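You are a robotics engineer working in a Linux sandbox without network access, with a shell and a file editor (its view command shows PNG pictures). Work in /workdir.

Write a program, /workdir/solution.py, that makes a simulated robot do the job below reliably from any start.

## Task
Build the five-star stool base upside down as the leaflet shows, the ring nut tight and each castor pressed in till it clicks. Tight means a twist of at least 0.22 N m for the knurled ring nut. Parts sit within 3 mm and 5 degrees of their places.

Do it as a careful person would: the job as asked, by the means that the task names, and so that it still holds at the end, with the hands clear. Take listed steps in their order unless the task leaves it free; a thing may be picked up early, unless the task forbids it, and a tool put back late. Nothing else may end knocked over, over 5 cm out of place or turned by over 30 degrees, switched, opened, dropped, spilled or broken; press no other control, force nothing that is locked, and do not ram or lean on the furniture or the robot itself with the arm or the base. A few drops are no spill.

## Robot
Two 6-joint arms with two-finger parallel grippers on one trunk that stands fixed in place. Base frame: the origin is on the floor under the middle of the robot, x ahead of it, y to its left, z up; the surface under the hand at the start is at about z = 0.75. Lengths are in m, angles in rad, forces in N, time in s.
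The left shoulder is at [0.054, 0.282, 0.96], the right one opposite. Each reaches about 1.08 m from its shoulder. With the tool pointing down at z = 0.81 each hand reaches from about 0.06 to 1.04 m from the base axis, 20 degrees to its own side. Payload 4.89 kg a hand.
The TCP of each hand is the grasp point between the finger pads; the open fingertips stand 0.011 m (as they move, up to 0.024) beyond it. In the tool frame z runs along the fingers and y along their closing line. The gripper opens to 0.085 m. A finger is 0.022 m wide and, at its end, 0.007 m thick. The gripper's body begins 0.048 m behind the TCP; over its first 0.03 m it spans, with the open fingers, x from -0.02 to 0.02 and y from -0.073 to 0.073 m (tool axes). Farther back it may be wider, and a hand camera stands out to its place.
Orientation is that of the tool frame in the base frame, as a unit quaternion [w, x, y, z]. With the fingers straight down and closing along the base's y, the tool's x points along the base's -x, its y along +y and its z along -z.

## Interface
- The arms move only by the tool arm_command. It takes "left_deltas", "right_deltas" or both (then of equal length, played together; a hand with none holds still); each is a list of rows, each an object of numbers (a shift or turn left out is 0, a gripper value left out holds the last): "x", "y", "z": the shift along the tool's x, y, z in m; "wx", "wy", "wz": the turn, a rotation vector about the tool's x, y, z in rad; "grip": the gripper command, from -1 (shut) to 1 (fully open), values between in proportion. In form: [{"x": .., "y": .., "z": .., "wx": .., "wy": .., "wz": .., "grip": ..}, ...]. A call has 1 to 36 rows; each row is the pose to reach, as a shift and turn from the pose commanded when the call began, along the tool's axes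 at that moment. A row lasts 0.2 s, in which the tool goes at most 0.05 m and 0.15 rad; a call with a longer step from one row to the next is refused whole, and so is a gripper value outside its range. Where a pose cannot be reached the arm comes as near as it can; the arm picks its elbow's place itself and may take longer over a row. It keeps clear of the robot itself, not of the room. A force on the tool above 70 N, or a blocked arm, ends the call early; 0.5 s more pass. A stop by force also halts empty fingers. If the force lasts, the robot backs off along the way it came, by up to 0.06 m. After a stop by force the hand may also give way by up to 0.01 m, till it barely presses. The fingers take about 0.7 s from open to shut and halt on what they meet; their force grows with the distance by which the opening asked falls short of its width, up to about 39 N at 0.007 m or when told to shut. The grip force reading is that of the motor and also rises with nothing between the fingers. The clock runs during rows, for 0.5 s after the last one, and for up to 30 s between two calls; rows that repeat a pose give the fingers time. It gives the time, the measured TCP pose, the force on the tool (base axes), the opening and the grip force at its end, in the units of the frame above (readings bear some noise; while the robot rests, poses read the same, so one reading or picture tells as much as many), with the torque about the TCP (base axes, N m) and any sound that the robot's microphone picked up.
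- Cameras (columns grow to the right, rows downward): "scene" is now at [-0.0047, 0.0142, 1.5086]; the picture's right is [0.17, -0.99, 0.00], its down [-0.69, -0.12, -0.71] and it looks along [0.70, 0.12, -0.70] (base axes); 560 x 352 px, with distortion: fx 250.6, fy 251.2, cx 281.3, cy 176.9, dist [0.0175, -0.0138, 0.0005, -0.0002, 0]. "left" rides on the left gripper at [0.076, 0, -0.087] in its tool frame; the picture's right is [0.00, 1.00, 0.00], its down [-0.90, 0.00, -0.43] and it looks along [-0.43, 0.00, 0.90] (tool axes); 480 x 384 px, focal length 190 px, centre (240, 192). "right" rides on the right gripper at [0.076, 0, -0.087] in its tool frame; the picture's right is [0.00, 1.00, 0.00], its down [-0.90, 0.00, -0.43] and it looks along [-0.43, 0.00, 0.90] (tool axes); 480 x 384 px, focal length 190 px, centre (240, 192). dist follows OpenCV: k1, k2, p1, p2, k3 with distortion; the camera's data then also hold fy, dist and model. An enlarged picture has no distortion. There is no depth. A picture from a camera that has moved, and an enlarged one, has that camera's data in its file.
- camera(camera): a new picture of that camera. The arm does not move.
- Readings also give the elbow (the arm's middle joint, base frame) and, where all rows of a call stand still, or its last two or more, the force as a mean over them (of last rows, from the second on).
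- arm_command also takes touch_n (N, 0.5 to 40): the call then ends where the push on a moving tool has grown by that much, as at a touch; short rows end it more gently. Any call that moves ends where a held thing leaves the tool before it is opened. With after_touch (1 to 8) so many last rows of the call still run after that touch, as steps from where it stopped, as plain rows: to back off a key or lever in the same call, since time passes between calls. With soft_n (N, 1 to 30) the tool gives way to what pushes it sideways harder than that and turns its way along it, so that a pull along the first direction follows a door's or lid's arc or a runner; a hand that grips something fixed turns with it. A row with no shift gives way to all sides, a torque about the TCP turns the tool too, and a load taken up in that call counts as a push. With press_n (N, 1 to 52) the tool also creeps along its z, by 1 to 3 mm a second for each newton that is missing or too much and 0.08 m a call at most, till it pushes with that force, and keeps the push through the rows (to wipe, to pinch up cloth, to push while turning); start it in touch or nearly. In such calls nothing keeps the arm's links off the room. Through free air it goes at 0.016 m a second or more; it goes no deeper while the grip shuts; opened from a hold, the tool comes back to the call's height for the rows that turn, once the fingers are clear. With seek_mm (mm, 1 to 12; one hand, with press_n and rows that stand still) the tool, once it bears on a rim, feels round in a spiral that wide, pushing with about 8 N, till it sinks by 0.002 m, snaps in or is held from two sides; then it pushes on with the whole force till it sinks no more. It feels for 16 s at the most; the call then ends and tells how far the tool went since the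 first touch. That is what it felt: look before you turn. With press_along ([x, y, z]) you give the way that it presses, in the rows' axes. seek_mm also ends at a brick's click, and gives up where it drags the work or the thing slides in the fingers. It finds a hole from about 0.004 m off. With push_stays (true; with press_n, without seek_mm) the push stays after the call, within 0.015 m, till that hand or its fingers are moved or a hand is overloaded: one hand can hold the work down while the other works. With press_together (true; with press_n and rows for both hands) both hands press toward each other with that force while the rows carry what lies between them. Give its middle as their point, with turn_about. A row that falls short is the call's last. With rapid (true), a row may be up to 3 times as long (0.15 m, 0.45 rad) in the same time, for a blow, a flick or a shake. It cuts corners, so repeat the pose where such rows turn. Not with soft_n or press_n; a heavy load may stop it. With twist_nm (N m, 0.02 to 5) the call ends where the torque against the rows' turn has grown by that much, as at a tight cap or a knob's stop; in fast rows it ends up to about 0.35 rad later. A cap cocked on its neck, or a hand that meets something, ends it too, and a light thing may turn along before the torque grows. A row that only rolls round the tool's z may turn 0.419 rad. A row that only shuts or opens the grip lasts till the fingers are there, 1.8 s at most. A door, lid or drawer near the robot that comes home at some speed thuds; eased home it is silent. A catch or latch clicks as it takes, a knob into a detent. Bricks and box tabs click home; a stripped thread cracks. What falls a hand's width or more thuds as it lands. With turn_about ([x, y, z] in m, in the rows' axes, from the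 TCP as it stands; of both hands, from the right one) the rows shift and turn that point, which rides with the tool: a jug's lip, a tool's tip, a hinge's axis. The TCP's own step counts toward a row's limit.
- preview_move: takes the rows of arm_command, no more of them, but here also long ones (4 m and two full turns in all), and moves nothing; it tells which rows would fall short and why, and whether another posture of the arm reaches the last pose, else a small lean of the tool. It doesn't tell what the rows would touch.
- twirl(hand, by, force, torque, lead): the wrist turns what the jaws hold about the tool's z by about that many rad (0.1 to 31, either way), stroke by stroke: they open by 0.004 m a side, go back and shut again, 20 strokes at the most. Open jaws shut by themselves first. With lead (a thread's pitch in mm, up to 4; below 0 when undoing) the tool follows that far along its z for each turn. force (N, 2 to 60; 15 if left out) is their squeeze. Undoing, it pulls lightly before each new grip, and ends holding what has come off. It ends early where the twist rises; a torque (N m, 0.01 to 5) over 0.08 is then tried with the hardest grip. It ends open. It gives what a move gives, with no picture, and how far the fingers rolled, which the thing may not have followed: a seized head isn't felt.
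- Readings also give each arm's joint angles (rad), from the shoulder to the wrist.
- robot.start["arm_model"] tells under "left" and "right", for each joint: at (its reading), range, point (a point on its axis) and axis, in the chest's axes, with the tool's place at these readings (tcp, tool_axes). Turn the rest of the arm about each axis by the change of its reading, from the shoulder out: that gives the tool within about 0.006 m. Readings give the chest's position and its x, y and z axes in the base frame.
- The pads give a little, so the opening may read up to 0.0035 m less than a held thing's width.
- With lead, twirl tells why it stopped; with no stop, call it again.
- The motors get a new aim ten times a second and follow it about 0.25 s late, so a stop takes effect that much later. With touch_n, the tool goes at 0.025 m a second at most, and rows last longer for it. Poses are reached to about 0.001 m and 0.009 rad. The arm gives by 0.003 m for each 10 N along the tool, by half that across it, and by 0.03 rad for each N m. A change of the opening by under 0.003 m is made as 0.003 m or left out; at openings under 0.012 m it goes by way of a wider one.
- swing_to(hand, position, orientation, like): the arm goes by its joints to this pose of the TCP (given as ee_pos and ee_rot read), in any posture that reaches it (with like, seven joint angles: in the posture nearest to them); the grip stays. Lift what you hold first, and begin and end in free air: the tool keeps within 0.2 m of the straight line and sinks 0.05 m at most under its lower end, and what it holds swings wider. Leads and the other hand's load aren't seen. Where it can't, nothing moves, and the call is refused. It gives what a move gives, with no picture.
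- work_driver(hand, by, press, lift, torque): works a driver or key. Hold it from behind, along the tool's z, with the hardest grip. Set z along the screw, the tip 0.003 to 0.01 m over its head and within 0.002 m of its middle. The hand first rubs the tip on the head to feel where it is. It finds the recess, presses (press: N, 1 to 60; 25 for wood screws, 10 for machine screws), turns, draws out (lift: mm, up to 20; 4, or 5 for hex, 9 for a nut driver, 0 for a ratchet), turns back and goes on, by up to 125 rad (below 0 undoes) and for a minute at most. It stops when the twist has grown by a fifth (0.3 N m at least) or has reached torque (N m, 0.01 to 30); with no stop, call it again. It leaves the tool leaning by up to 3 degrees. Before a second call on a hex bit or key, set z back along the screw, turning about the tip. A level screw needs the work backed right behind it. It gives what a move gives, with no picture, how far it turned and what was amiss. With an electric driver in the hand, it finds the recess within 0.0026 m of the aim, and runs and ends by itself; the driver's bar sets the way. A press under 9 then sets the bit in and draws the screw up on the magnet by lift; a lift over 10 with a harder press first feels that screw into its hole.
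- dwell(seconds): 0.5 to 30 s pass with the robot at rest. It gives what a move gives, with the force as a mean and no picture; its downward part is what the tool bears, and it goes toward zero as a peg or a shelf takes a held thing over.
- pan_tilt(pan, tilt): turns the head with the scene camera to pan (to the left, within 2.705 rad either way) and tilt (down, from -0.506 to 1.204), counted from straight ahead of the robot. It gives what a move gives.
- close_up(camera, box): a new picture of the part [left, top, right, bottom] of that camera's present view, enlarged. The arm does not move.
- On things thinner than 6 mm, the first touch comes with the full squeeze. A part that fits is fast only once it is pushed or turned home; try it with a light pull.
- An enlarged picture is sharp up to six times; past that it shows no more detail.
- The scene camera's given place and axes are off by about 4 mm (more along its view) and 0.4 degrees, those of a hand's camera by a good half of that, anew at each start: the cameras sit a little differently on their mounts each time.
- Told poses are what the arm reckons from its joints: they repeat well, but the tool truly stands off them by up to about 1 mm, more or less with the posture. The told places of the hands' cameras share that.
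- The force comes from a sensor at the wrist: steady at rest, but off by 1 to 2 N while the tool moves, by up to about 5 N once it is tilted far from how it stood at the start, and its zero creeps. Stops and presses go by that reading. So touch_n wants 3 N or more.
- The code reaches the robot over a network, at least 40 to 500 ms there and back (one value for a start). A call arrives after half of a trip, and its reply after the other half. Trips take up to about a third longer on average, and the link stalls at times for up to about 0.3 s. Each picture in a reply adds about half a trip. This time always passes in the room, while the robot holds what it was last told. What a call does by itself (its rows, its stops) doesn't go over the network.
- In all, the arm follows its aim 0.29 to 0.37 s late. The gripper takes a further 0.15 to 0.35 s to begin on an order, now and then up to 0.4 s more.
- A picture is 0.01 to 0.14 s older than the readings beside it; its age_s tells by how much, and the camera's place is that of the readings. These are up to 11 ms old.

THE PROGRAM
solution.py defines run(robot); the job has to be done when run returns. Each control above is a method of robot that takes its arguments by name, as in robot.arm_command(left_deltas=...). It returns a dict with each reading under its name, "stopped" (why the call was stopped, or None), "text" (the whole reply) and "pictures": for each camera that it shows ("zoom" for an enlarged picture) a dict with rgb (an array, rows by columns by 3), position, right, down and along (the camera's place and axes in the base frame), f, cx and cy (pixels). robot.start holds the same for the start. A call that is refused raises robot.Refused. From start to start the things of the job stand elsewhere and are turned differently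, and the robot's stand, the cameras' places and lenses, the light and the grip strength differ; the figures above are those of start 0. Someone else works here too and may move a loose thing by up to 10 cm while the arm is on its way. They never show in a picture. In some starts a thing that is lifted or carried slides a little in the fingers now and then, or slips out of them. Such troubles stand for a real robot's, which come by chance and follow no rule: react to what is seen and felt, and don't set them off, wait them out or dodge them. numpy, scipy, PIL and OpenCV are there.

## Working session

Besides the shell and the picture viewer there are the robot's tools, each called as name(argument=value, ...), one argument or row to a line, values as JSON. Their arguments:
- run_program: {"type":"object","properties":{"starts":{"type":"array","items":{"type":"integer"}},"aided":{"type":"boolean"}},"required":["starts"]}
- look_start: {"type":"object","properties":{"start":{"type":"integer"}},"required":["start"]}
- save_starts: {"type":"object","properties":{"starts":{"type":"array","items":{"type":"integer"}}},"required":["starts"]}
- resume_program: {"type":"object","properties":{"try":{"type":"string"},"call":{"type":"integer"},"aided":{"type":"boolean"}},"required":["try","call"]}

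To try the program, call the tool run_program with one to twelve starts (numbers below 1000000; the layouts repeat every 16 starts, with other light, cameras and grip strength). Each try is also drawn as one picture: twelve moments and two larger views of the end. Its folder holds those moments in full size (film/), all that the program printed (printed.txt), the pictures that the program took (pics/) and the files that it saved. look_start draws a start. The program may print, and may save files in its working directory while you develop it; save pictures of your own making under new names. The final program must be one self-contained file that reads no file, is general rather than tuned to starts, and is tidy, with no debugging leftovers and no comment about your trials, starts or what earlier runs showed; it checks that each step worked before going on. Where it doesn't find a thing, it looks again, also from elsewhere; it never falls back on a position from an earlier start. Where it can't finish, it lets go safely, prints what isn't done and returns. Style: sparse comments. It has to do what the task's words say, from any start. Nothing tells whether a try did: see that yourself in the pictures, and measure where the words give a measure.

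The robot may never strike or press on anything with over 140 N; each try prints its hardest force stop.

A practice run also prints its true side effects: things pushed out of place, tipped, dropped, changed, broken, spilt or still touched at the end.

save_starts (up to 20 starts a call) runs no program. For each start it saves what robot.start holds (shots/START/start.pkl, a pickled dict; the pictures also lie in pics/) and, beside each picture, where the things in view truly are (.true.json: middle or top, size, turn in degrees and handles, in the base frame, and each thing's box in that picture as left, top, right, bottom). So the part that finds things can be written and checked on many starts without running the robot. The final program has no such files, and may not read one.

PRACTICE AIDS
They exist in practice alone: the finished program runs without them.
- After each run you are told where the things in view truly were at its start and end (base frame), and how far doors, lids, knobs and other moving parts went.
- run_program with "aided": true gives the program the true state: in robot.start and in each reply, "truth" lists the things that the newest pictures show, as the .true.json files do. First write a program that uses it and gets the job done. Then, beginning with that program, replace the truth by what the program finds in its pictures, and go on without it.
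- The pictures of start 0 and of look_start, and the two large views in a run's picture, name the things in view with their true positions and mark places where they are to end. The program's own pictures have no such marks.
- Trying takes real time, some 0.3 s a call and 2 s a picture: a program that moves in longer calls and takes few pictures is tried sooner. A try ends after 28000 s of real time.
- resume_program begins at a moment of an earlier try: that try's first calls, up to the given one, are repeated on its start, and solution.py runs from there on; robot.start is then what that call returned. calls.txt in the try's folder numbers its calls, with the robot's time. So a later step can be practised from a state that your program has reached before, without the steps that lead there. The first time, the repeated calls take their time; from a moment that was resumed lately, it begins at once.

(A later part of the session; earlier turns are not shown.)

resume_program(
  try="041_start11008",
  call=425,
  aided=true,
)

```text
start 11008: the program ran to its end; ended at 743 s after 3 calls; force stops 0; side effects: kd castor2 is still touched; picture: runs/043_start11008/film.png
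truly, at the start (base frame, m): slotted hub middle [0.823, 0.167, 0.783], turned -49.0 degrees; aluminium leg middle [0.607, 0.524, 0.777], turned -90.0 degrees; nylon sleeve middle [0.579, -0.253, 0.771], turned -141.0 degrees; aluminium leg middle [0.663, 0.524, 0.777], turned -90.0 degrees; nylon sleeve middle [0.763, -0.091, 0.771], turned -55.0 degrees; aluminium leg middle [0.719, 0.524, 0.777], turned -90.0 degrees; nylon sleeve middle [0.715, -0.09, 0.771], turned -56.0 degrees; aluminium leg middle [0.775, 0.524, 0.777], turned -90.0 degrees; nylon sleeve middle [0.796, -0.011, 0.762], turned 110.0 degrees; aluminium leg middle [0.831, 0.524, 0.777], turned -90.0 degrees; nylon sleeve middle [0.897, -0.112, 0.771], turned -69.0 degrees; retaining plate middle [0.922, 0.57, 0.767], turned -90.0 degrees; push-in castor middle [0.591, -0.164, 0.785], turned 168.0 degrees; push-in castor middle [0.668, -0.158, 0.803], turned -91.0 degrees; push-in castor middle [0.819, -0.256, 0.783], turned -62.0 degrees; push-in castor middle [1.004, -0.111, 0.774], turned 104.0 degrees
truly, at the end (base frame, m): slotted hub middle [0.722, 0.182, 0.783], turned -62.0 degrees; aluminium leg middle [0.63, 0.26, 0.768], turned 139.0 degrees; nylon sleeve middle [0.543, 0.095, 0.776], turned -134.0 degrees; aluminium leg middle [0.767, 0.289, 0.768], turned 67.0 degrees; nylon sleeve middle [0.573, 0.31, 0.776], turned -83.0 degrees; aluminium leg middle [0.837, 0.168, 0.768], turned -5.0 degrees; nylon sleeve middle [0.913, 0.162, 0.776], turned -48.0 degrees; aluminium leg middle [0.744, 0.064, 0.768], turned -77.0 degrees; nylon sleeve middle [0.796, 0.359, 0.776], turned 137.0 degrees; aluminium leg middle [0.612, 0.127, 0.768], turned -155.0 degrees; nylon sleeve middle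 [0.761, -0.01, 0.776], turned -102.0 degrees; retaining plate middle [0.719, 0.181, 0.794], turned -128.0 degrees; push-in castor middle [0.585, -0.206, 0.785], turned 177.0 degrees; push-in castor middle [0.758, -0.004, 0.833], turned -69.0 degrees; push-in castor middle [1.004, -0.111, 0.774], turned 104.0 degrees; push-in castor middle [0.878, -0.234, 0.803], turned -90.0 degrees
left [0.4101, 0.72, 1.1491] 0.0851 [0.2, -0.6, 0.1]
right [0.7611, -0.0103, 0.858] 0.0493 [-1.5, 0.6, 1.9]
None
[('slotte', [0.722, 0.182, 0.783], -62.0), ('alumin', [0.63, 0.26, 0.768], 139.0), ('alumin', [0.767, 0.289, 0.768], 67.0), ('alumin', [0.837, 0.168, 0.768], -5.0), ('alumin', [0.744, 0.064, 0.768], -77.0), ('alumin', [0.612, 0.127, 0.768], -155.0), ('retain', [0.719, 0.181, 0.794], -128.0), ('push-i', [0.585, -0.206, 0.785], 177.0), ('push-i', [0.758, -0.004, 0.833], -69.0), ('push-i', [0.827, -0.265, 0.783], -54.0), ('push-i', [1.004, -0.111, 0.774], 104.0)]
```

```bash
cd /workdir && awk '$2>490 && $2<661 {printf "%s:%s:%s ", $1,$2,substr($4,1,3)}' runs/041_start11008/calls.txt; ls runs/043_start11008 runs/043_start11008/pics | head; cat > solution.py <<'E'
def run(robot):
    s=robot.start
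    for h in ('left','right'): print(h,s[h+'_ee_pos'],s[h+'_ee_rot'],s[h+'_finger_gap'],s[h+'_contact_force'])
    print(s.get('stopped'))
    for h in ('left','right'): robot.close_up(camera=h,box=[160,140,320,268])
E
```

```text
275:494.1:arm 276:494.3:clo 277:499.0:arm 278:499.1:clo 279:500.3:arm 280:503.0:arm 281:504.6:arm 282:505.7:arm 283:508.0:arm 284:508.2:clo 285:509.4:arm 286:509.6:clo 287:510.8:arm 288:512.1:arm 289:513.6:arm 290:514.8:arm 291:515.9:arm 292:516.0:clo 293:520.3:arm 294:520.4:clo 295:521.6:arm 296:524.3:arm 297:525.8:arm 298:527.0:arm 299:530.5:arm 300:530.6:clo 301:531.9:arm 302:532.0:clo 303:533.2:arm 304:534.5:arm 305:536.1:arm 306:537.4:arm 307:538.6:arm 308:538.7:clo 309:543.9:arm 310:544.1:clo 311:545.3:arm 312:548.0:arm 313:549.5:arm 314:550.6:arm 315:554.0:arm 316:554.1:clo 317:555.3:arm 318:555.5:clo 319:556.7:arm 320:558.0:arm 321:559.5:arm 322:560.8:arm 323:562.0:arm 324:562.1:clo 325:565.2:arm 326:565.4:clo 327:566.6:arm 328:569.2:arm 329:570.6:arm 330:571.7:arm 331:574.9:arm 332:575.0:clo 333:576.2:arm 334:576.4:clo 335:577.6:arm 336:578.9:arm 337:580.5:arm 338:581.8:arm 339:582.9:arm 340:583.1:clo 341:587.8:arm 342:591.5:arm 343:595.2:arm 344:600.4:arm 345:600.5:clo 346:601.7:arm 347:604.4:arm 348:606.0:arm 349:607.1:arm 350:609.4:arm 351:609.6:clo 352:610.8:arm 353:610.9:clo 354:612.1:arm 355:613.5:arm 356:615.0:arm 357:616.3:arm 358:617.5:arm 359:617.6:clo 360:625.1:arm 361:625.3:clo 362:626.5:arm 363:629.1:arm 364:631.2:arm 365:632.8:arm 366:635.6:arm 367:635.7:clo 368:639.4:arm 369:639.5:clo 370:640.9:arm 371:642.0:arm 372:643.4:arm 373:644.5:arm 374:648.6:arm 375:652.4:arm 376:656.1:arm 377:660.0:arm 378:660.2:clo runs/043_start11008:
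calls.txt
film
film.png
pics
printed.txt
solution.py

runs/043_start11008/pics:
476_scene.json
```

resume_program(
  try="041_start11008",
  call=365,
  aided=true,
)

```text
start 11008: the program ran to its end; ended at 633 s after 2 calls; force stops 0; side effects: kd castor5 is still touched; picture: runs/044_start11008/film.png
truly, at the start (base frame, m): slotted hub middle [0.823, 0.167, 0.783], turned -49.0 degrees; aluminium leg middle [0.607, 0.524, 0.777], turned -90.0 degrees; nylon sleeve middle [0.579, -0.253, 0.771], turned -141.0 degrees; aluminium leg middle [0.663, 0.524, 0.777], turned -90.0 degrees; nylon sleeve middle [0.763, -0.091, 0.771], turned -55.0 degrees; aluminium leg middle [0.719, 0.524, 0.777], turned -90.0 degrees; nylon sleeve middle [0.715, -0.09, 0.771], turned -56.0 degrees; aluminium leg middle [0.775, 0.524, 0.777], turned -90.0 degrees; nylon sleeve middle [0.796, -0.011, 0.762], turned 110.0 degrees; aluminium leg middle [0.831, 0.524, 0.777], turned -90.0 degrees; nylon sleeve middle [0.897, -0.112, 0.771], turned -69.0 degrees; retaining plate middle [0.922, 0.57, 0.767], turned -90.0 degrees; push-in castor middle [0.591, -0.164, 0.785], turned 168.0 degrees; push-in castor middle [0.668, -0.158, 0.803], turned -91.0 degrees; push-in castor middle [0.819, -0.256, 0.783], turned -62.0 degrees; push-in castor middle [1.004, -0.111, 0.774], turned 104.0 degrees
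truly, at the end (base frame, m): slotted hub middle [0.724, 0.181, 0.783], turned -58.0 degrees; aluminium leg middle [0.627, 0.252, 0.768], turned 143.0 degrees; nylon sleeve middle [0.56, 0.069, 0.776], turned -118.0 degrees; aluminium leg middle [0.762, 0.29, 0.768], turned 71.0 degrees; nylon sleeve middle [0.566, 0.298, 0.776], turned -36.0 degrees; aluminium leg middle [0.84, 0.174, 0.768], turned -1.0 degrees; nylon sleeve middle [0.915, 0.172, 0.776], turned -44.0 degrees; aluminium leg middle [0.754, 0.064, 0.768], turned -73.0 degrees; nylon sleeve middle [0.786, 0.362, 0.776], turned 141.0 degrees; aluminium leg middle [0.622, 0.112, 0.768], turned -145.0 degrees; nylon sleeve middle [0.777, -0.008, 0.776], turned -69.0 degrees; retaining plate middle [0.721, 0.179, 0.794], turned -123.0 degrees; push-in castor middle [0.59, -0.181, 0.787], turned 171.0 degrees; push-in castor middle [0.666, -0.171, 0.81], turned -88.0 degrees; push-in castor middle [0.823, -0.26, 0.802], turned -59.0 degrees; push-in castor middle [1.004, -0.111, 0.774], turned 104.0 degrees
left [0.4114, 0.7205, 1.1499] [0.0, 0.001, 1.0, 0.0] 0.0332 [-0.5, 0.3, 0.5]
right [0.8789, -0.22, 0.8494] [-0.005, 0.712, 0.702, 0.013] 0.0488 [-0.7, -0.3, -8.0]
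None
```

resume_program(
  try="041_start11008",
  call=366,
  aided=true,
)

```text
start 11008: the program ran to its end; ended at 636 s after 2 calls; force stops 0; side effects: kd castor5 is still touched; picture: runs/045_start11008/film.png
truly, at the start (base frame, m): slotted hub middle [0.823, 0.167, 0.783], turned -49.0 degrees; aluminium leg middle [0.607, 0.524, 0.777], turned -90.0 degrees; nylon sleeve middle [0.579, -0.253, 0.771], turned -141.0 degrees; aluminium leg middle [0.663, 0.524, 0.777], turned -90.0 degrees; nylon sleeve middle [0.763, -0.091, 0.771], turned -55.0 degrees; aluminium leg middle [0.719, 0.524, 0.777], turned -90.0 degrees; nylon sleeve middle [0.715, -0.09, 0.771], turned -56.0 degrees; aluminium leg middle [0.775, 0.524, 0.777], turned -90.0 degrees; nylon sleeve middle [0.796, -0.011, 0.762], turned 110.0 degrees; aluminium leg middle [0.831, 0.524, 0.777], turned -90.0 degrees; nylon sleeve middle [0.897, -0.112, 0.771], turned -69.0 degrees; retaining plate middle [0.922, 0.57, 0.767], turned -90.0 degrees; push-in castor middle [0.591, -0.164, 0.785], turned 168.0 degrees; push-in castor middle [0.668, -0.158, 0.803], turned -91.0 degrees; push-in castor middle [0.819, -0.256, 0.783], turned -62.0 degrees; push-in castor middle [1.004, -0.111, 0.774], turned 104.0 degrees
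truly, at the end (base frame, m): slotted hub middle [0.722, 0.182, 0.783], turned -62.0 degrees; aluminium leg middle [0.63, 0.26, 0.768], turned 139.0 degrees; nylon sleeve middle [0.543, 0.095, 0.776], turned -134.0 degrees; aluminium leg middle [0.767, 0.289, 0.768], turned 67.0 degrees; nylon sleeve middle [0.573, 0.31, 0.776], turned -83.0 degrees; aluminium leg middle [0.837, 0.168, 0.768], turned -5.0 degrees; nylon sleeve middle [0.913, 0.162, 0.776], turned -48.0 degrees; aluminium leg middle [0.744, 0.064, 0.768], turned -77.0 degrees; nylon sleeve middle [0.796, 0.359, 0.776], turned 137.0 degrees; aluminium leg middle [0.612, 0.127, 0.768], turned -155.0 degrees; nylon sleeve middle [0.761, -0.01, 0.776], turned -102.0 degrees; retaining plate middle [0.719, 0.181, 0.794], turned -128.0 degrees; push-in castor middle [0.488, -0.058, 0.808], turned -171.0 degrees; push-in castor middle [0.558, -0.027, 0.832], turned -70.0 degrees; push-in castor middle [0.736, -0.063, 0.824], turned -41.0 degrees; push-in castor middle [1.004, -0.111, 0.774], turned 104.0 degrees
left [0.4112, 0.7206, 1.1499] [0.0, 0.001, 1.0, 0.0] 0.0332 [-0.2, 0.7, 0.3]
right [0.7768, -0.0078, 0.8706] [-0.013, 0.643, 0.766, 0.006] 0.0488 [-0.2, -0.6, -4.0]
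None
```

View /workdir/runs/045_start11008/film.png

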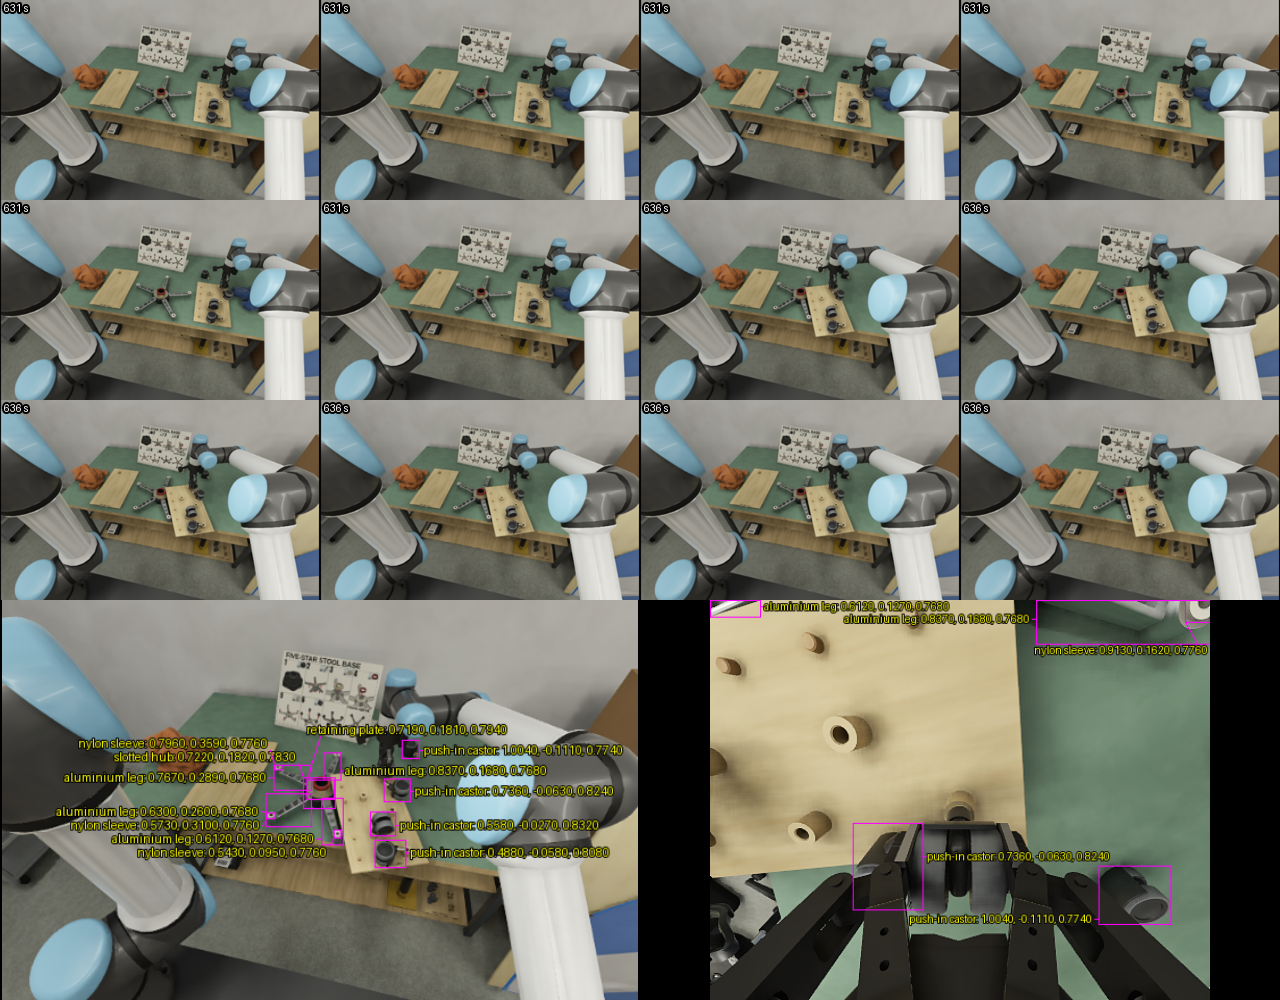

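```bash
cd /workdir && ls runs/044_start11008/pics runs/044_start11008/film; cat src/60_plan.py
```

```text
runs/044_start11008/film:
00_0s.png
01_24s.png
02_64s.png
03_92s.png
04_118s.png
05_149s.png
06_197s.png
07_246s.png
08_308s.png
09_391s.png
10_520s.png
11_633s.png

runs/044_start11008/pics:
413_zoom.json
413_zoom.png
414_zoom.json
414_zoom.png
# ---------------------------------------------------------------- grips and their choice

Grip = namedtuple('Grip', 'pose width cost')
Plan = namedtuple('Plan', 'cost hand thing grip opening seat goal')


def pinch(contact, attitude, width, depth, cost=0.0, aside=0.0):
    """A grip, in the part's frame, whose fingertips reach that deep past the point of contact."""
    return Grip(shift(contact) @ attitude @ shift(aside, 0, depth - fingertip(width)), width, cost)


def tilted(degrees):
    return DOWN @ turn(Y * degrees * DEG)


def rim_grips(width, height, floor, cost=0.0):
    return [pinch(Z * height, spin @ tilted(tilt), width,
                  (height - floor - 11 * abs(np.sin(tilt * DEG))) / np.cos(tilt * DEG), cost + abs(tilt) / 20)
            for spin in spins(15) for tilt in (0, -10, 10, -20, 20, -30, 30, -40, 40)]


def leg_grips():
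    """Grips from above, shallow ones for a leg that has fallen over, and lengthwise on the boss of a crowded one."""
    for x, tilt, flip in product((105, 88, 125), (0, -15, 15, -30, 30), spins(180)):
        half, height, cost = LEG.half_width(x), LEG.height(x), abs(x - 105) / 30 + abs(tilt) / 20
        yield pinch((x, 0, 19), tilted(tilt) @ flip, 28.3, 11, cost)
        for roll, y, z, width in (-84, half, height / 2, height), (84, -half, height / 2, height), (180, 0, 0, 28.3):
            yield pinch((x, y, z), turn(X * roll * DEG) @ tilted(tilt) @ flip, width, 5.5, cost)
    for tilt, yaw, flip in product((0, -15, 15), (90, 70, 110), spins(180)):
        attitude = turn(Z * yaw * DEG) @ tilted(tilt) @ flip
        yield pinch((193, 0, 30), attitude, 30.5, 3 - abs(tilt) / 7, 5 + (abs(tilt) + abs(yaw - 90)) / 15)


def sleeve_grips():
    """Grips end to end, on the tube of a sleeve that stands on its head, and on the flange."""
    for spin, side in product(spins(10), (-1, 1)):
        yield pinch(Z * 11.75, spin @ turn(X * side * 90 * DEG), 23.5, 1, 2)
    for spin, tilt in product(spins(15), range(-170, 181, 10)):
        if abs(tilt) > 130:
            yield pinch(Z * 9, spin @ tilted(tilt), 16, 4)
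        elif abs(tilt) > 25:
            yield from (pinch(Z * 21.75, spin @ tilted(tilt), 23, 3.5, aside=aside) for aside in (0, -2, 2))
        else:
            yield pinch(Z * 21.75, spin @ tilted(tilt), 23, 5)


def keeps_off(grip, points):
    return min(Gripper(grip.width + play).distance(grip.pose, points).min() for play in (0, 18)) > 2


def stem_grips():
    """Grips for a castor whose wheels have rolled out of reach."""
    grips = [pinch(Z * 5.5, spin @ tilted(tilt), 10.8, 6, 6) for spin in spins(15) for tilt in range(90, 271, 15)]
    return [grip for grip in grips if keeps_off(grip, CASTOR.hull[CASTOR.hull[:, 2] > 18])]


def tread_grips():
    """Grips across the wheels' rims, for a castor that lies on its side."""
    stem = np.vstack([ring(9.2 if z > 18 else 5.5, z)[:, :3] for z in range(0, 43, 3)])
    for face, bearing, tilt, depth, flip in product((-1, 1), range(-180, 180, 20), (0, 15, 30, 42, 52),
                                                    (12, 2), spins(180)):
        skew = min(abs(bearing), 180 - abs(bearing))
        if skew <= 60:
            attitude = turn(Y * bearing * DEG) @ turn(X * face * 90 * DEG) @ turn(Z * face * 90 * DEG)
            closing = attitude[:3, 1] * -np.sign(attitude[2, 1].round(3))
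            hood, other = 29.3 * np.cos(max(8 - skew, 0) * DEG), max(29.3 * np.cos((8 + skew) * DEG), 25)
            grip = pinch(CASTOR.middle + closing * (hood - other) / 2, attitude @ tilted(tilt) @ flip,
                         hood + other, depth, 1.5 + skew / 60 + (12 - depth) / 20)
            if keeps_off(grip, stem):
                yield grip


PRESS_GRIP = pinch(Z * 58, DOWN, 49, 15)
FORKS = [pinch((x, 0, 24), tilted(tilt) @ turn(Z * np.pi), 2 * LEG.half_width(x) + 4.5, 9)
         for x in (160, 145) for tilt in (25, 32, 40)]
GRIPS = {
    HUB: rim_grips(44.8, 54, 41),
    LEG: [*leg_grips()],
    PLATE: rim_grips(55.4, 12, 5.5),
    NUT: rim_grips(56.5, 10, 3) + rim_grips(56.5, 10, 5.5, 1.0),
    SLEEVE: [*sleeve_grips()],
    CASTOR: [PRESS_GRIP, *tread_grips(), *stem_grips(),
             *(pinch(CASTOR.middle, spin @ tilted(tilt), 49, 13, 1 + side)
               for side, spin in enumerate(spins(180)) for tilt in range(-162, 163, 9))],
}


def squared_up(thing):
    """The thing's pose; a round one's is turned about its axis till its y axis is level."""
    z = thing.pose[:3, 2]
    if not thing.shape.round or norm(z[:2]) < 0.05:
        return thing.pose
    y = unit(np.cross(Z, z))
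    return frame(np.cross(y, z), y, z, thing.pose[:3, 3])


def blind(hand, shape, grip):
    """Whether the hand's camera could not line the held part up with its seat."""
    eye = apply(grip.pose, hand.camera[:3, 3])
    if shape is LEG:
        return eye[0] > grip.pose[0, 3] or grip.pose[0, 3] > 150
    if shape is SLEEVE:
        return not 28 * DEG < np.arccos(unit(eye)[2]) < 50 * DEG
    return shape is CASTOR and CASTOR.hides(ring(11.5, -4)[:, :3], eye).mean() > 0.4


class Planner:
    def __init__(self, bench, hands):
        self.bench, self.hands = bench, hands
        self.site = self.due = None

    def clearance(self, hand, poses, gap, skip=()):
        balls = Gripper(gap).balls
        return np.minimum(self.bench.room(apply(poses, balls[:, :3]), skip, balls[:, 3]).min(axis=1),
                          self.bench.room(hand.posture(poses).links, skip, 68.0).min(axis=1))

    def strain(self, hand, poses, rise=50):
        """How awkward these poses are for the arm; infinite where it can't work in them."""
        low, high = hand.posture(poses), hand.posture(shift(Z * rise) @ poses)
        slack, tilt = np.minimum(low.slack, high.slack), np.pi - tilt_of(poses)
        cost = (tilt / 0.7) ** 2 + np.maximum(1 - slack / 40, 0) + np.maximum(np.abs(low.roll) - 2.4, 0) * 2
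        front, right, *_ = self.bench.insets(low.links)
        # What stands beside the bench is unknown, so the links stay over the bench or before it.
        clear = np.all((right > 48) | (front < -46), axis=1)
        return np.where(clear & (slack > 8) & (np.abs(low.roll) < 2.95) & (tilt < 56 * DEG), cost, np.inf)

    def eased(self, hand, tool, pivot):
        """The pose, leant about the pivot as far as it takes to suit the arm."""
        tools = shift(pivot) @ np.array(leans(*range(4, 50, 4))) @ shift(-pivot) @ tool
        return require(list(tools[np.isfinite(self.strain(hand, tools, 20))]), 'a place is out of reach')[0]

    def effort(self, hand, poses, width, skip):
        """The cost of opening and shutting round that width at each pose, and the opening to use."""
        cost, opening = self.strain(hand, poses), np.zeros(len(poses))
        able = np.isfinite(cost)
        if able.any():
            shut, narrow, wide = (self.clearance(hand, poses[able], width + play, skip) for play in (0, 8, 18))
            roomy = wide > np.minimum(shut, 4)
            room = np.minimum(shut, narrow)
            cost[able] += np.where(room > 1, 3 / np.maximum(room, 1), np.inf) + 0.5 * ~roomy
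            opening[able] = width + np.where(roomy, 18, 8)
        return cost, opening

    def picks(self, hand, thing):
        """Plans without a goal yet, cheapest first."""
        grips = GRIPS[thing.shape]
        thing.pose = squared_up(thing)
        poses = thing.pose @ np.array([grip.pose for grip in grips])
        slant = np.abs(poses[:, 2, 1])
        keep = np.flatnonzero(slant < (0.2 if thing.shape.round else 0.45))
        plans = []
        for width in {grips[k].width for k in keep}:
            alike = [k for k in keep if grips[k].width == width]
            cost, opening = self.effort(hand, poses[alike], width, [thing])
            cost += 2 * slant[alike] + np.maximum(-poses[alike, 2, 0], 0) + hand.parked
            for tool in self.bench.failures(thing):
                cost += 3 + 3 * np.all(np.abs((poses[alike] * tool)[:, :3, 1:3].sum(axis=1)) > 0.93, axis=1)
            cost += 0.1 * np.abs(hand.posture(poses[alike]).roll - hand.posture(hand.pose[None]).roll)
            plans += [Plan(c + grips[k].cost, hand, thing, grips[k], o, None, None)
                      for k, c, o in zip(alike, cost, opening) if np.isfinite(c)]
        return sorted(plans, key=lambda plan: plan.cost)

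    def best(self, things, goals):
        """The cheapest plan for one of the things and one of the goals, each a cost, a seat and a pose."""
        best = Plan(np.inf, *[None] * 6)
        picks = [pick for hand in self.hands for thing in things for pick in self.picks(hand, thing) if goals]
        costs = np.array([cost for cost, _, _ in goals])
        poses = np.array([shift(Z * 10 * bool(seat)) @ pose for _, seat, pose in goals])
        for pick in sorted(picks, key=lambda plan: plan.cost):
            if pick.cost >= best.cost:
                break
            if goals[0][1] and blind(pick.hand, pick.thing.shape, pick.grip):
                continue
            hand, tools = pick.hand, poses @ pick.grip.pose
            roll = hand.posture(tools).roll - hand.posture((pick.thing.pose @ pick.grip.pose)[None]).roll
            across = -hand.side * poses[:, 1, 3] * (goals[0][1] is not None)
            base = pick.cost + costs + 0.1 * np.abs(roll) + (across - across.min()) / 250
            least = base + self.strain(hand, tools)
            hopeful = [k for k in np.argsort(least)[:24] if least[k] < best.cost - 0.3]
            if hopeful:
                cost = base[hopeful] + self.effort(hand, tools[hopeful], pick.grip.width, [pick.thing])[0]
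                if cost.min() < best.cost:
                    _, seat, goal = goals[hopeful[cost.argmin()]]
                    best = pick._replace(cost=cost.min(), seat=seat, goal=goal)
        return best if best.hand else None

    def fork(self, hand):
        """A leg on the hand's side of the star that it can hold, with the grip and the opening."""
        legs = sorted(self.bench.seated(LEG), key=lambda leg: -hand.side * leg.middle[1])
        for leg, grip in product(legs[:2], FORKS):
            (cost,), (opening,) = self.effort(hand, (leg.pose @ grip.pose)[None], grip.width, [leg])
            if cost < 3:
                log('  fork cost', cost, opening, leg.pose[:3, 0], 180 - tilt_of(grip.pose) / DEG)  # DEV
                return leg, grip, opening

    def choose_site(self):
        """A place for the star, clear of the boards, where the left hand reaches every leg and socket."""
        hub, boards = self.bench.all(HUB)[0], self.bench.all(LEG_BOARD, CASTOR_BOARD)
        between = np.mean([board.pose[:3, 3] for board in boards], axis=0)
        front = min(board.hull[:, 0].min() for board in boards)
        sites = [shift(between[0] + x, between[1] + y, TABLE) @ spin
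                 for x in range(-80, 1, 10) for y in range(-40, 61, 20) for spin in spins(4, 72)]

        def cost(site):
            legs = site @ np.array(spins(72))
            tools = np.vstack([legs @ GRIPS[LEG][0].pose, legs @ shift(193, 0, 20) @ PRESS_GRIP.pose])
            sockets = apply(legs, (193, 0, 4))
            room = min(board.shape.distance(board.pose, sockets).min() for board in boards)
            return (self.strain(self.hands[0], tools).max() + max(60 - room, 0) / 15
                    + max(front - sockets[:, 0].min(), 0) / 20 + norm(site[:3, 3] - hub.pose[:3, 3]) / 1000)

        self.site = min(sites, key=cost)
        log('site', self.site[:3, 3], rotvec(self.site)[2] / DEG, cost(self.site))  # DEV

    def from_star(self, points):
        """How far the points are from where the whole star stands or is to stand."""
        site = next((hub.pose for hub in self.bench.seated(HUB)), self.site)
        points = points * (1, 1, 0) + Z * (TABLE + 10)
        return joined(HUB.distance(site, points) - 15, *(LEG.distance(site @ spin, points) for spin in spins(72)))

    def in_the_way(self):
        """Loose parts that lie where the star is to stand; legs only once the others are gone."""
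        things = [thing for thing in self.bench.loose(*KIT)
                  if thing.shape is not HUB and self.from_star(thing.hull).min() < 22]
        return [thing for thing in things if thing.shape is not LEG] or things

    def seats(self, shape):
        """The goals that are open to a part of that shape."""
        if shape is HUB:
            return [(0, None, self.site @ spin) for spin in spins(72)]
        return [(0, seat, seat.parent.pose @ seat.place @ spin)
                for seat in self.bench.open_seats(shape) for spin in spins(360 if shape is LEG else 15)]

    def free_places(self, thing):
        """Ways to lay the thing on the bench clear of the star, the cheaper the handier for the left hand."""
        shape, left, taken = thing.shape, self.hands[0], [thing.middle]

        def room(points):
            points = points * (1, 1, 0) + Z * TABLE
            gaps = [other.shape.distance(other.pose, points + Z * z)
                    for other in self.bench.things for z in (4, 25) if other is not thing]
            return joined(self.from_star(points), *gaps)

        spots = self.site[:3, 3] + disc(320, 20)
        spots = spots[spots[:, 0] > self.site[0, 3] - 150 + shape.radius]
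        margins = room(spots) - min(shape.radius, 35)
        costs = 30 / np.maximum(margins, 1) + norm(spots - left.base, axis=1) / 400
        for k in np.argsort(costs):
            if margins[k] > 24 and all(norm(spots[k] - other) > 60 for other in taken):
                taken.append(spots[k])
                for (rest, cost), spin in product(shape.landings, spins(15)):
                    pose = spin @ rest @ shift(-shape.middle)
                    pose = shift(spots[k] - Z * shape.bottom(pose)) @ pose
                    if shape is LEG:
                        upright = shift(spots[k]) @ spin @ shift(-LEG.middle * X)
                        cost += self.strain(left, (upright @ GRIPS[LEG][0].pose)[None])[0]
                    if cost < np.inf and (shape.radius < 35 or room(apply(pose, shape.hull)).min() > 23):
                        yield costs[k] + cost + 2 * unit(spots[k] - left.base) @ pose[:3, 2], None, pose

    def onward(self, castor, poses):
        """For each pose of the castor, the cost of taking it from there to a seat."""
        costs = np.full(len(poses), 16.0)
        seats = np.array([shift(Z * 10) @ pose for _, _, pose in self.seats(CASTOR)[::2]])
        for hand, grip in product(self.hands, GRIPS[CASTOR]):
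            if grip.pose[2, 2] < -0.55 and not blind(hand, CASTOR, grip):
                tools = poses @ grip.pose
                cost = grip.cost + self.effort(hand, seats @ grip.pose, grip.width, [castor])[0].min()
                able = (np.abs(tools[:, 2, 1]) < 0.2) & (cost + self.strain(hand, tools) < costs - 0.5)
                costs[able] = np.minimum(costs[able], cost + self.effort(hand, tools[able], grip.width, [castor])[0])
        return costs

    def aside(self, things):
        """A plan that lays one of the things on a free place."""
        for thing in sorted(things, key=lambda thing: len(self.bench.failures(thing))):
            goals = list(self.free_places(thing))
            if goals and thing.shape is self.due is CASTOR:
                later = self.onward(thing, np.array([pose for _, _, pose in goals]))
                goals = [(cost + more, None, pose) for (cost, _, pose), more in zip(goals, later - later.min())]
            if plan := self.best([thing], goals):
                return plan

    def neighbours(self, things):
        def nearness(other):
            return min(norm(other.middle - thing.middle) for thing in things)

        return sorted((other for other in self.bench.loose(*KIT) if 0 < nearness(other) < 100), key=nearness)

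    def plan(self, things):
        """Takes one of the things to its seat if it is due, or else aside, or else clears a neighbour away."""
        return (things[0].shape is self.due and self.best(things, self.seats(self.due))
                or self.aside(things) or self.aside(self.neighbours(things)))
```

```bash
cd /workdir && cat > solution.py <<'E'
def run(robot):
    def show(tag,s): print(tag,s['right_ee_pos'],s['right_ee_rot'],s['right_finger_gap'],s['right_contact_force'],s['right_wrist_torque'],s.get('stopped'))
    show('start',robot.start)
    r=robot.close_up(camera='right',box=[160,140,320,268])
    print([t for t in r['truth'] if t['centre'][0]>0.85 and 'castor' in t['name']])
    show('shut',robot.arm_command(right_deltas=[{'grip':-1}]))
    for k in range(8):
        show('up',robot.arm_command(right_deltas=[{'z':-0.002}]))
    r=robot.close_up(camera='right',box=[160,140,320,268])
    print([t for t in r['truth'] if t['centre'][0]>0.8 and 'castor' in t['name']])
E
```

```text
(no output)
```

resume_program(
  try="041_start11008",
  call=363,
  aided=true,
)

```text
start 11008: the program ran to its end; ended at 639 s after 11 calls; force stops 0; side effects: kd castor5 is still touched; picture: runs/046_start11008/film.png
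truly, at the start (base frame, m): slotted hub middle [0.823, 0.167, 0.783], turned -49.0 degrees; aluminium leg middle [0.607, 0.524, 0.777], turned -90.0 degrees; nylon sleeve middle [0.579, -0.253, 0.771], turned -141.0 degrees; aluminium leg middle [0.663, 0.524, 0.777], turned -90.0 degrees; nylon sleeve middle [0.763, -0.091, 0.771], turned -55.0 degrees; aluminium leg middle [0.719, 0.524, 0.777], turned -90.0 degrees; nylon sleeve middle [0.715, -0.09, 0.771], turned -56.0 degrees; aluminium leg middle [0.775, 0.524, 0.777], turned -90.0 degrees; nylon sleeve middle [0.796, -0.011, 0.762], turned 110.0 degrees; aluminium leg middle [0.831, 0.524, 0.777], turned -90.0 degrees; nylon sleeve middle [0.897, -0.112, 0.771], turned -69.0 degrees; retaining plate middle [0.922, 0.57, 0.767], turned -90.0 degrees; push-in castor middle [0.591, -0.164, 0.785], turned 168.0 degrees; push-in castor middle [0.668, -0.158, 0.803], turned -91.0 degrees; push-in castor middle [0.819, -0.256, 0.783], turned -62.0 degrees; push-in castor middle [1.004, -0.111, 0.774], turned 104.0 degrees
truly, at the end (base frame, m): slotted hub middle [0.724, 0.181, 0.783], turned -58.0 degrees; aluminium leg middle [0.627, 0.252, 0.768], turned 143.0 degrees; nylon sleeve middle [0.56, 0.069, 0.776], turned -118.0 degrees; aluminium leg middle [0.762, 0.29, 0.768], turned 71.0 degrees; nylon sleeve middle [0.566, 0.298, 0.776], turned -36.0 degrees; aluminium leg middle [0.84, 0.174, 0.768], turned -1.0 degrees; nylon sleeve middle [0.915, 0.172, 0.776], turned -44.0 degrees; aluminium leg middle [0.754, 0.064, 0.768], turned -73.0 degrees; nylon sleeve middle [0.786, 0.362, 0.776], turned 141.0 degrees; aluminium leg middle [0.622, 0.112, 0.768], turned -145.0 degrees; nylon sleeve middle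 [0.777, -0.008, 0.776], turned -69.0 degrees; retaining plate middle [0.721, 0.179, 0.794], turned -123.0 degrees; push-in castor middle [0.591, -0.164, 0.785], turned 168.0 degrees; push-in castor middle [0.668, -0.158, 0.803], turned -91.0 degrees; push-in castor middle [0.819, -0.256, 0.783], turned -62.0 degrees; push-in castor middle [1.004, -0.111, 0.774], turned 104.0 degrees
start [0.8777, -0.2209, 0.8256] [-0.007, 0.711, 0.703, 0.012] 0.0671 [-0.6, -0.3, 0.6] [0.03, -0.06, 0.01] None
[{'name': 'push-in castor', 'centre': [1.004, -0.111, 0.774], 'size': [0.058, 0.049, 0.083], 'yaw': 104.0, 'tilt': 90, 'foot_top_z': [0.75, 0.799]}]
shut [0.8777, -0.2207, 0.8259] [-0.007, 0.711, 0.703, 0.012] 0.0493 [-1.1, -0.1, 0.1] [0.01, -0.14, -0.01] None
up [0.8776, -0.2208, 0.8269] [-0.007, 0.711, 0.703, 0.012] 0.0493 [-0.5, 0.3, -1.4] [-0.05, -0.09, -0.01] None
up [0.8775, -0.2208, 0.829] [-0.007, 0.711, 0.703, 0.012] 0.0493 [-0.9, 0.3, -1.7] [-0.01, -0.11, -0.02] None
up [0.8777, -0.2207, 0.8313] [-0.007, 0.711, 0.703, 0.012] 0.0493 [-1.7, 0.7, -1.7] [-0.07, -0.22, -0.02] None
up [0.8777, -0.2208, 0.8338] [-0.007, 0.711, 0.703, 0.012] 0.0493 [-1.5, -0.1, -0.9] [0.04, -0.19, -0.03] None
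up [0.8776, -0.2207, 0.8355] [-0.007, 0.711, 0.703, 0.012] 0.0493 [-1.6, 0.7, -1.1] [-0.09, -0.21, -0.02] None
up [0.8778, -0.2209, 0.8374] [-0.007, 0.711, 0.703, 0.012] 0.0493 [-0.8, 0.4, -0.9] [-0.07, -0.1, -0.03] None
up [0.8776, -0.221, 0.8398] [-0.007, 0.711, 0.703, 0.012] 0.0493 [-0.8, 0.2, -0.8] [-0.04, -0.1, -0.02] None
up [0.8776, -0.2205, 0.8417] [-0.007, 0.711, 0.703, 0.012] 0.0493 [-1.2, -0.2, -1.0] [0.02, -0.17, -0.04] None
[{'name': 'push-in castor', 'centre': [0.819, -0.256, 0.783], 'size': [0.058, 0.049, 0.083], 'yaw': -62.0, 'tilt': 90, 'foot_top_z': [0.759, 0.808]}, {'name': 'push-in castor', 'centre': [1.004, -0.111, 0.774], 'size': [0.058, 0.049, 0.083], 'yaw': 104.0, 'tilt': 90, 'foot_top_z': [0.75, 0.799]}]
```

```bash
cd /workdir && grep -l "SETBACK the sleeve is not where" runs/0[23]*/log.txt | tr '\n' ' '; cat > solution.py <<'E'
def run(robot):
    def show(tag,s): print(tag,s['right_ee_pos'][2],s['right_contact_force'],s['right_wrist_torque'],str(s.get('stopped'))[:30]); return s
    def board(): print('   ',[t['centre'] for t in robot.camera(camera='right')['truth'] if t['centre'][0]<0.85 and 'castor' in t['name']])
    s=show('shut',robot.arm_command(right_deltas=[{'grip':-1}])); z0=s['right_ee_pos'][2]
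    for n in 2,6,2,6,12:
        s=show('up%d'%n,robot.arm_command(right_deltas=[{'z':-0.024*k/n} for k in range(1,n//2+1)]))
        board()
        d=s['right_ee_pos'][2]-z0
        show('down',robot.arm_command(right_deltas=[{'z':d*k/4} for k in range(1,5)]))
E
```

```text
runs/021_start24/log.txt 
```

resume_program(
  try="041_start11008",
  call=363,
  aided=true,
)

```text
start 11008: the program ran to its end; ended at 647 s after 16 calls; force stops 0; side effects: kd castor5 is still touched; picture: runs/047_start11008/film.png
truly, at the start (base frame, m): slotted hub middle [0.823, 0.167, 0.783], turned -49.0 degrees; aluminium leg middle [0.607, 0.524, 0.777], turned -90.0 degrees; nylon sleeve middle [0.579, -0.253, 0.771], turned -141.0 degrees; aluminium leg middle [0.663, 0.524, 0.777], turned -90.0 degrees; nylon sleeve middle [0.763, -0.091, 0.771], turned -55.0 degrees; aluminium leg middle [0.719, 0.524, 0.777], turned -90.0 degrees; nylon sleeve middle [0.715, -0.09, 0.771], turned -56.0 degrees; aluminium leg middle [0.775, 0.524, 0.777], turned -90.0 degrees; nylon sleeve middle [0.796, -0.011, 0.762], turned 110.0 degrees; aluminium leg middle [0.831, 0.524, 0.777], turned -90.0 degrees; nylon sleeve middle [0.897, -0.112, 0.771], turned -69.0 degrees; retaining plate middle [0.922, 0.57, 0.767], turned -90.0 degrees; push-in castor middle [0.591, -0.164, 0.785], turned 168.0 degrees; push-in castor middle [0.668, -0.158, 0.803], turned -91.0 degrees; push-in castor middle [0.819, -0.256, 0.783], turned -62.0 degrees; push-in castor middle [1.004, -0.111, 0.774], turned 104.0 degrees
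truly, at the end (base frame, m): slotted hub middle [0.724, 0.181, 0.783], turned -58.0 degrees; aluminium leg middle [0.627, 0.252, 0.768], turned 143.0 degrees; nylon sleeve middle [0.56, 0.069, 0.776], turned -118.0 degrees; aluminium leg middle [0.762, 0.29, 0.768], turned 71.0 degrees; nylon sleeve middle [0.566, 0.298, 0.776], turned -36.0 degrees; aluminium leg middle [0.84, 0.174, 0.768], turned -1.0 degrees; nylon sleeve middle [0.915, 0.172, 0.776], turned -44.0 degrees; aluminium leg middle [0.754, 0.064, 0.768], turned -73.0 degrees; nylon sleeve middle [0.786, 0.362, 0.776], turned 141.0 degrees; aluminium leg middle [0.622, 0.112, 0.768], turned -145.0 degrees; nylon sleeve middle [0.777, -0.008, 0.776], turned -69.0 degrees; retaining plate middle [0.721, 0.179, 0.794], turned -123.0 degrees; push-in castor middle [0.591, -0.164, 0.785], turned 168.0 degrees; push-in castor middle [0.669, -0.158, 0.803], turned -91.0 degrees; push-in castor middle [0.819, -0.256, 0.783], turned -62.0 degrees; push-in castor middle [1.004, -0.111, 0.774], turned 104.0 degrees
shut 0.8258 [-0.9, -0.4, 0.7] [-0.21, -0.18, -0.01] None
up2 0.8349 [-1.0, 0.2, -5.6] [-0.17, -0.25, -0.03] None
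    [[0.591, -0.164, 0.786], [0.668, -0.158, 0.806], [0.819, -0.257, 0.792]]
down 0.8285 [-0.5, -0.3, -3.8] [-0.06, -0.18, 0.02] None
up6 0.8418 [-0.3, -0.1, -1.1] [-0.01, -0.09, -0.02] None
    [[0.591, -0.164, 0.785], [0.669, -0.158, 0.803], [0.819, -0.256, 0.783]]
down 0.826 [-0.7, 0.8, 1.2] [-0.06, -0.08, -0.02] None
up2 0.8364 [-1.2, 0.9, -0.7] [-0.06, -0.17, -0.02] None
    [[0.591, -0.164, 0.785], [0.669, -0.158, 0.803], [0.819, -0.256, 0.783]]
down 0.8258 [-0.7, 0.2, -0.6] [0.07, -0.03, -0.03] None
up6 0.8373 [-0.9, -0.3, -2.2] [0.07, -0.12, -0.03] None
    [[0.591, -0.164, 0.785], [0.669, -0.158, 0.803], [0.819, -0.256, 0.783]]
down 0.8266 [-1.2, 1.0, -0.7] [-0.1, -0.14, -0.01] None
up12 0.8388 [-1.4, 0.3, -0.6] [-0.03, -0.18, -0.03] None
    [[0.591, -0.164, 0.785], [0.669, -0.158, 0.803], [0.819, -0.256, 0.783]]
down 0.8259 [-1.2, -0.3, 0.7] [0.06, -0.09, -0.01] None
```

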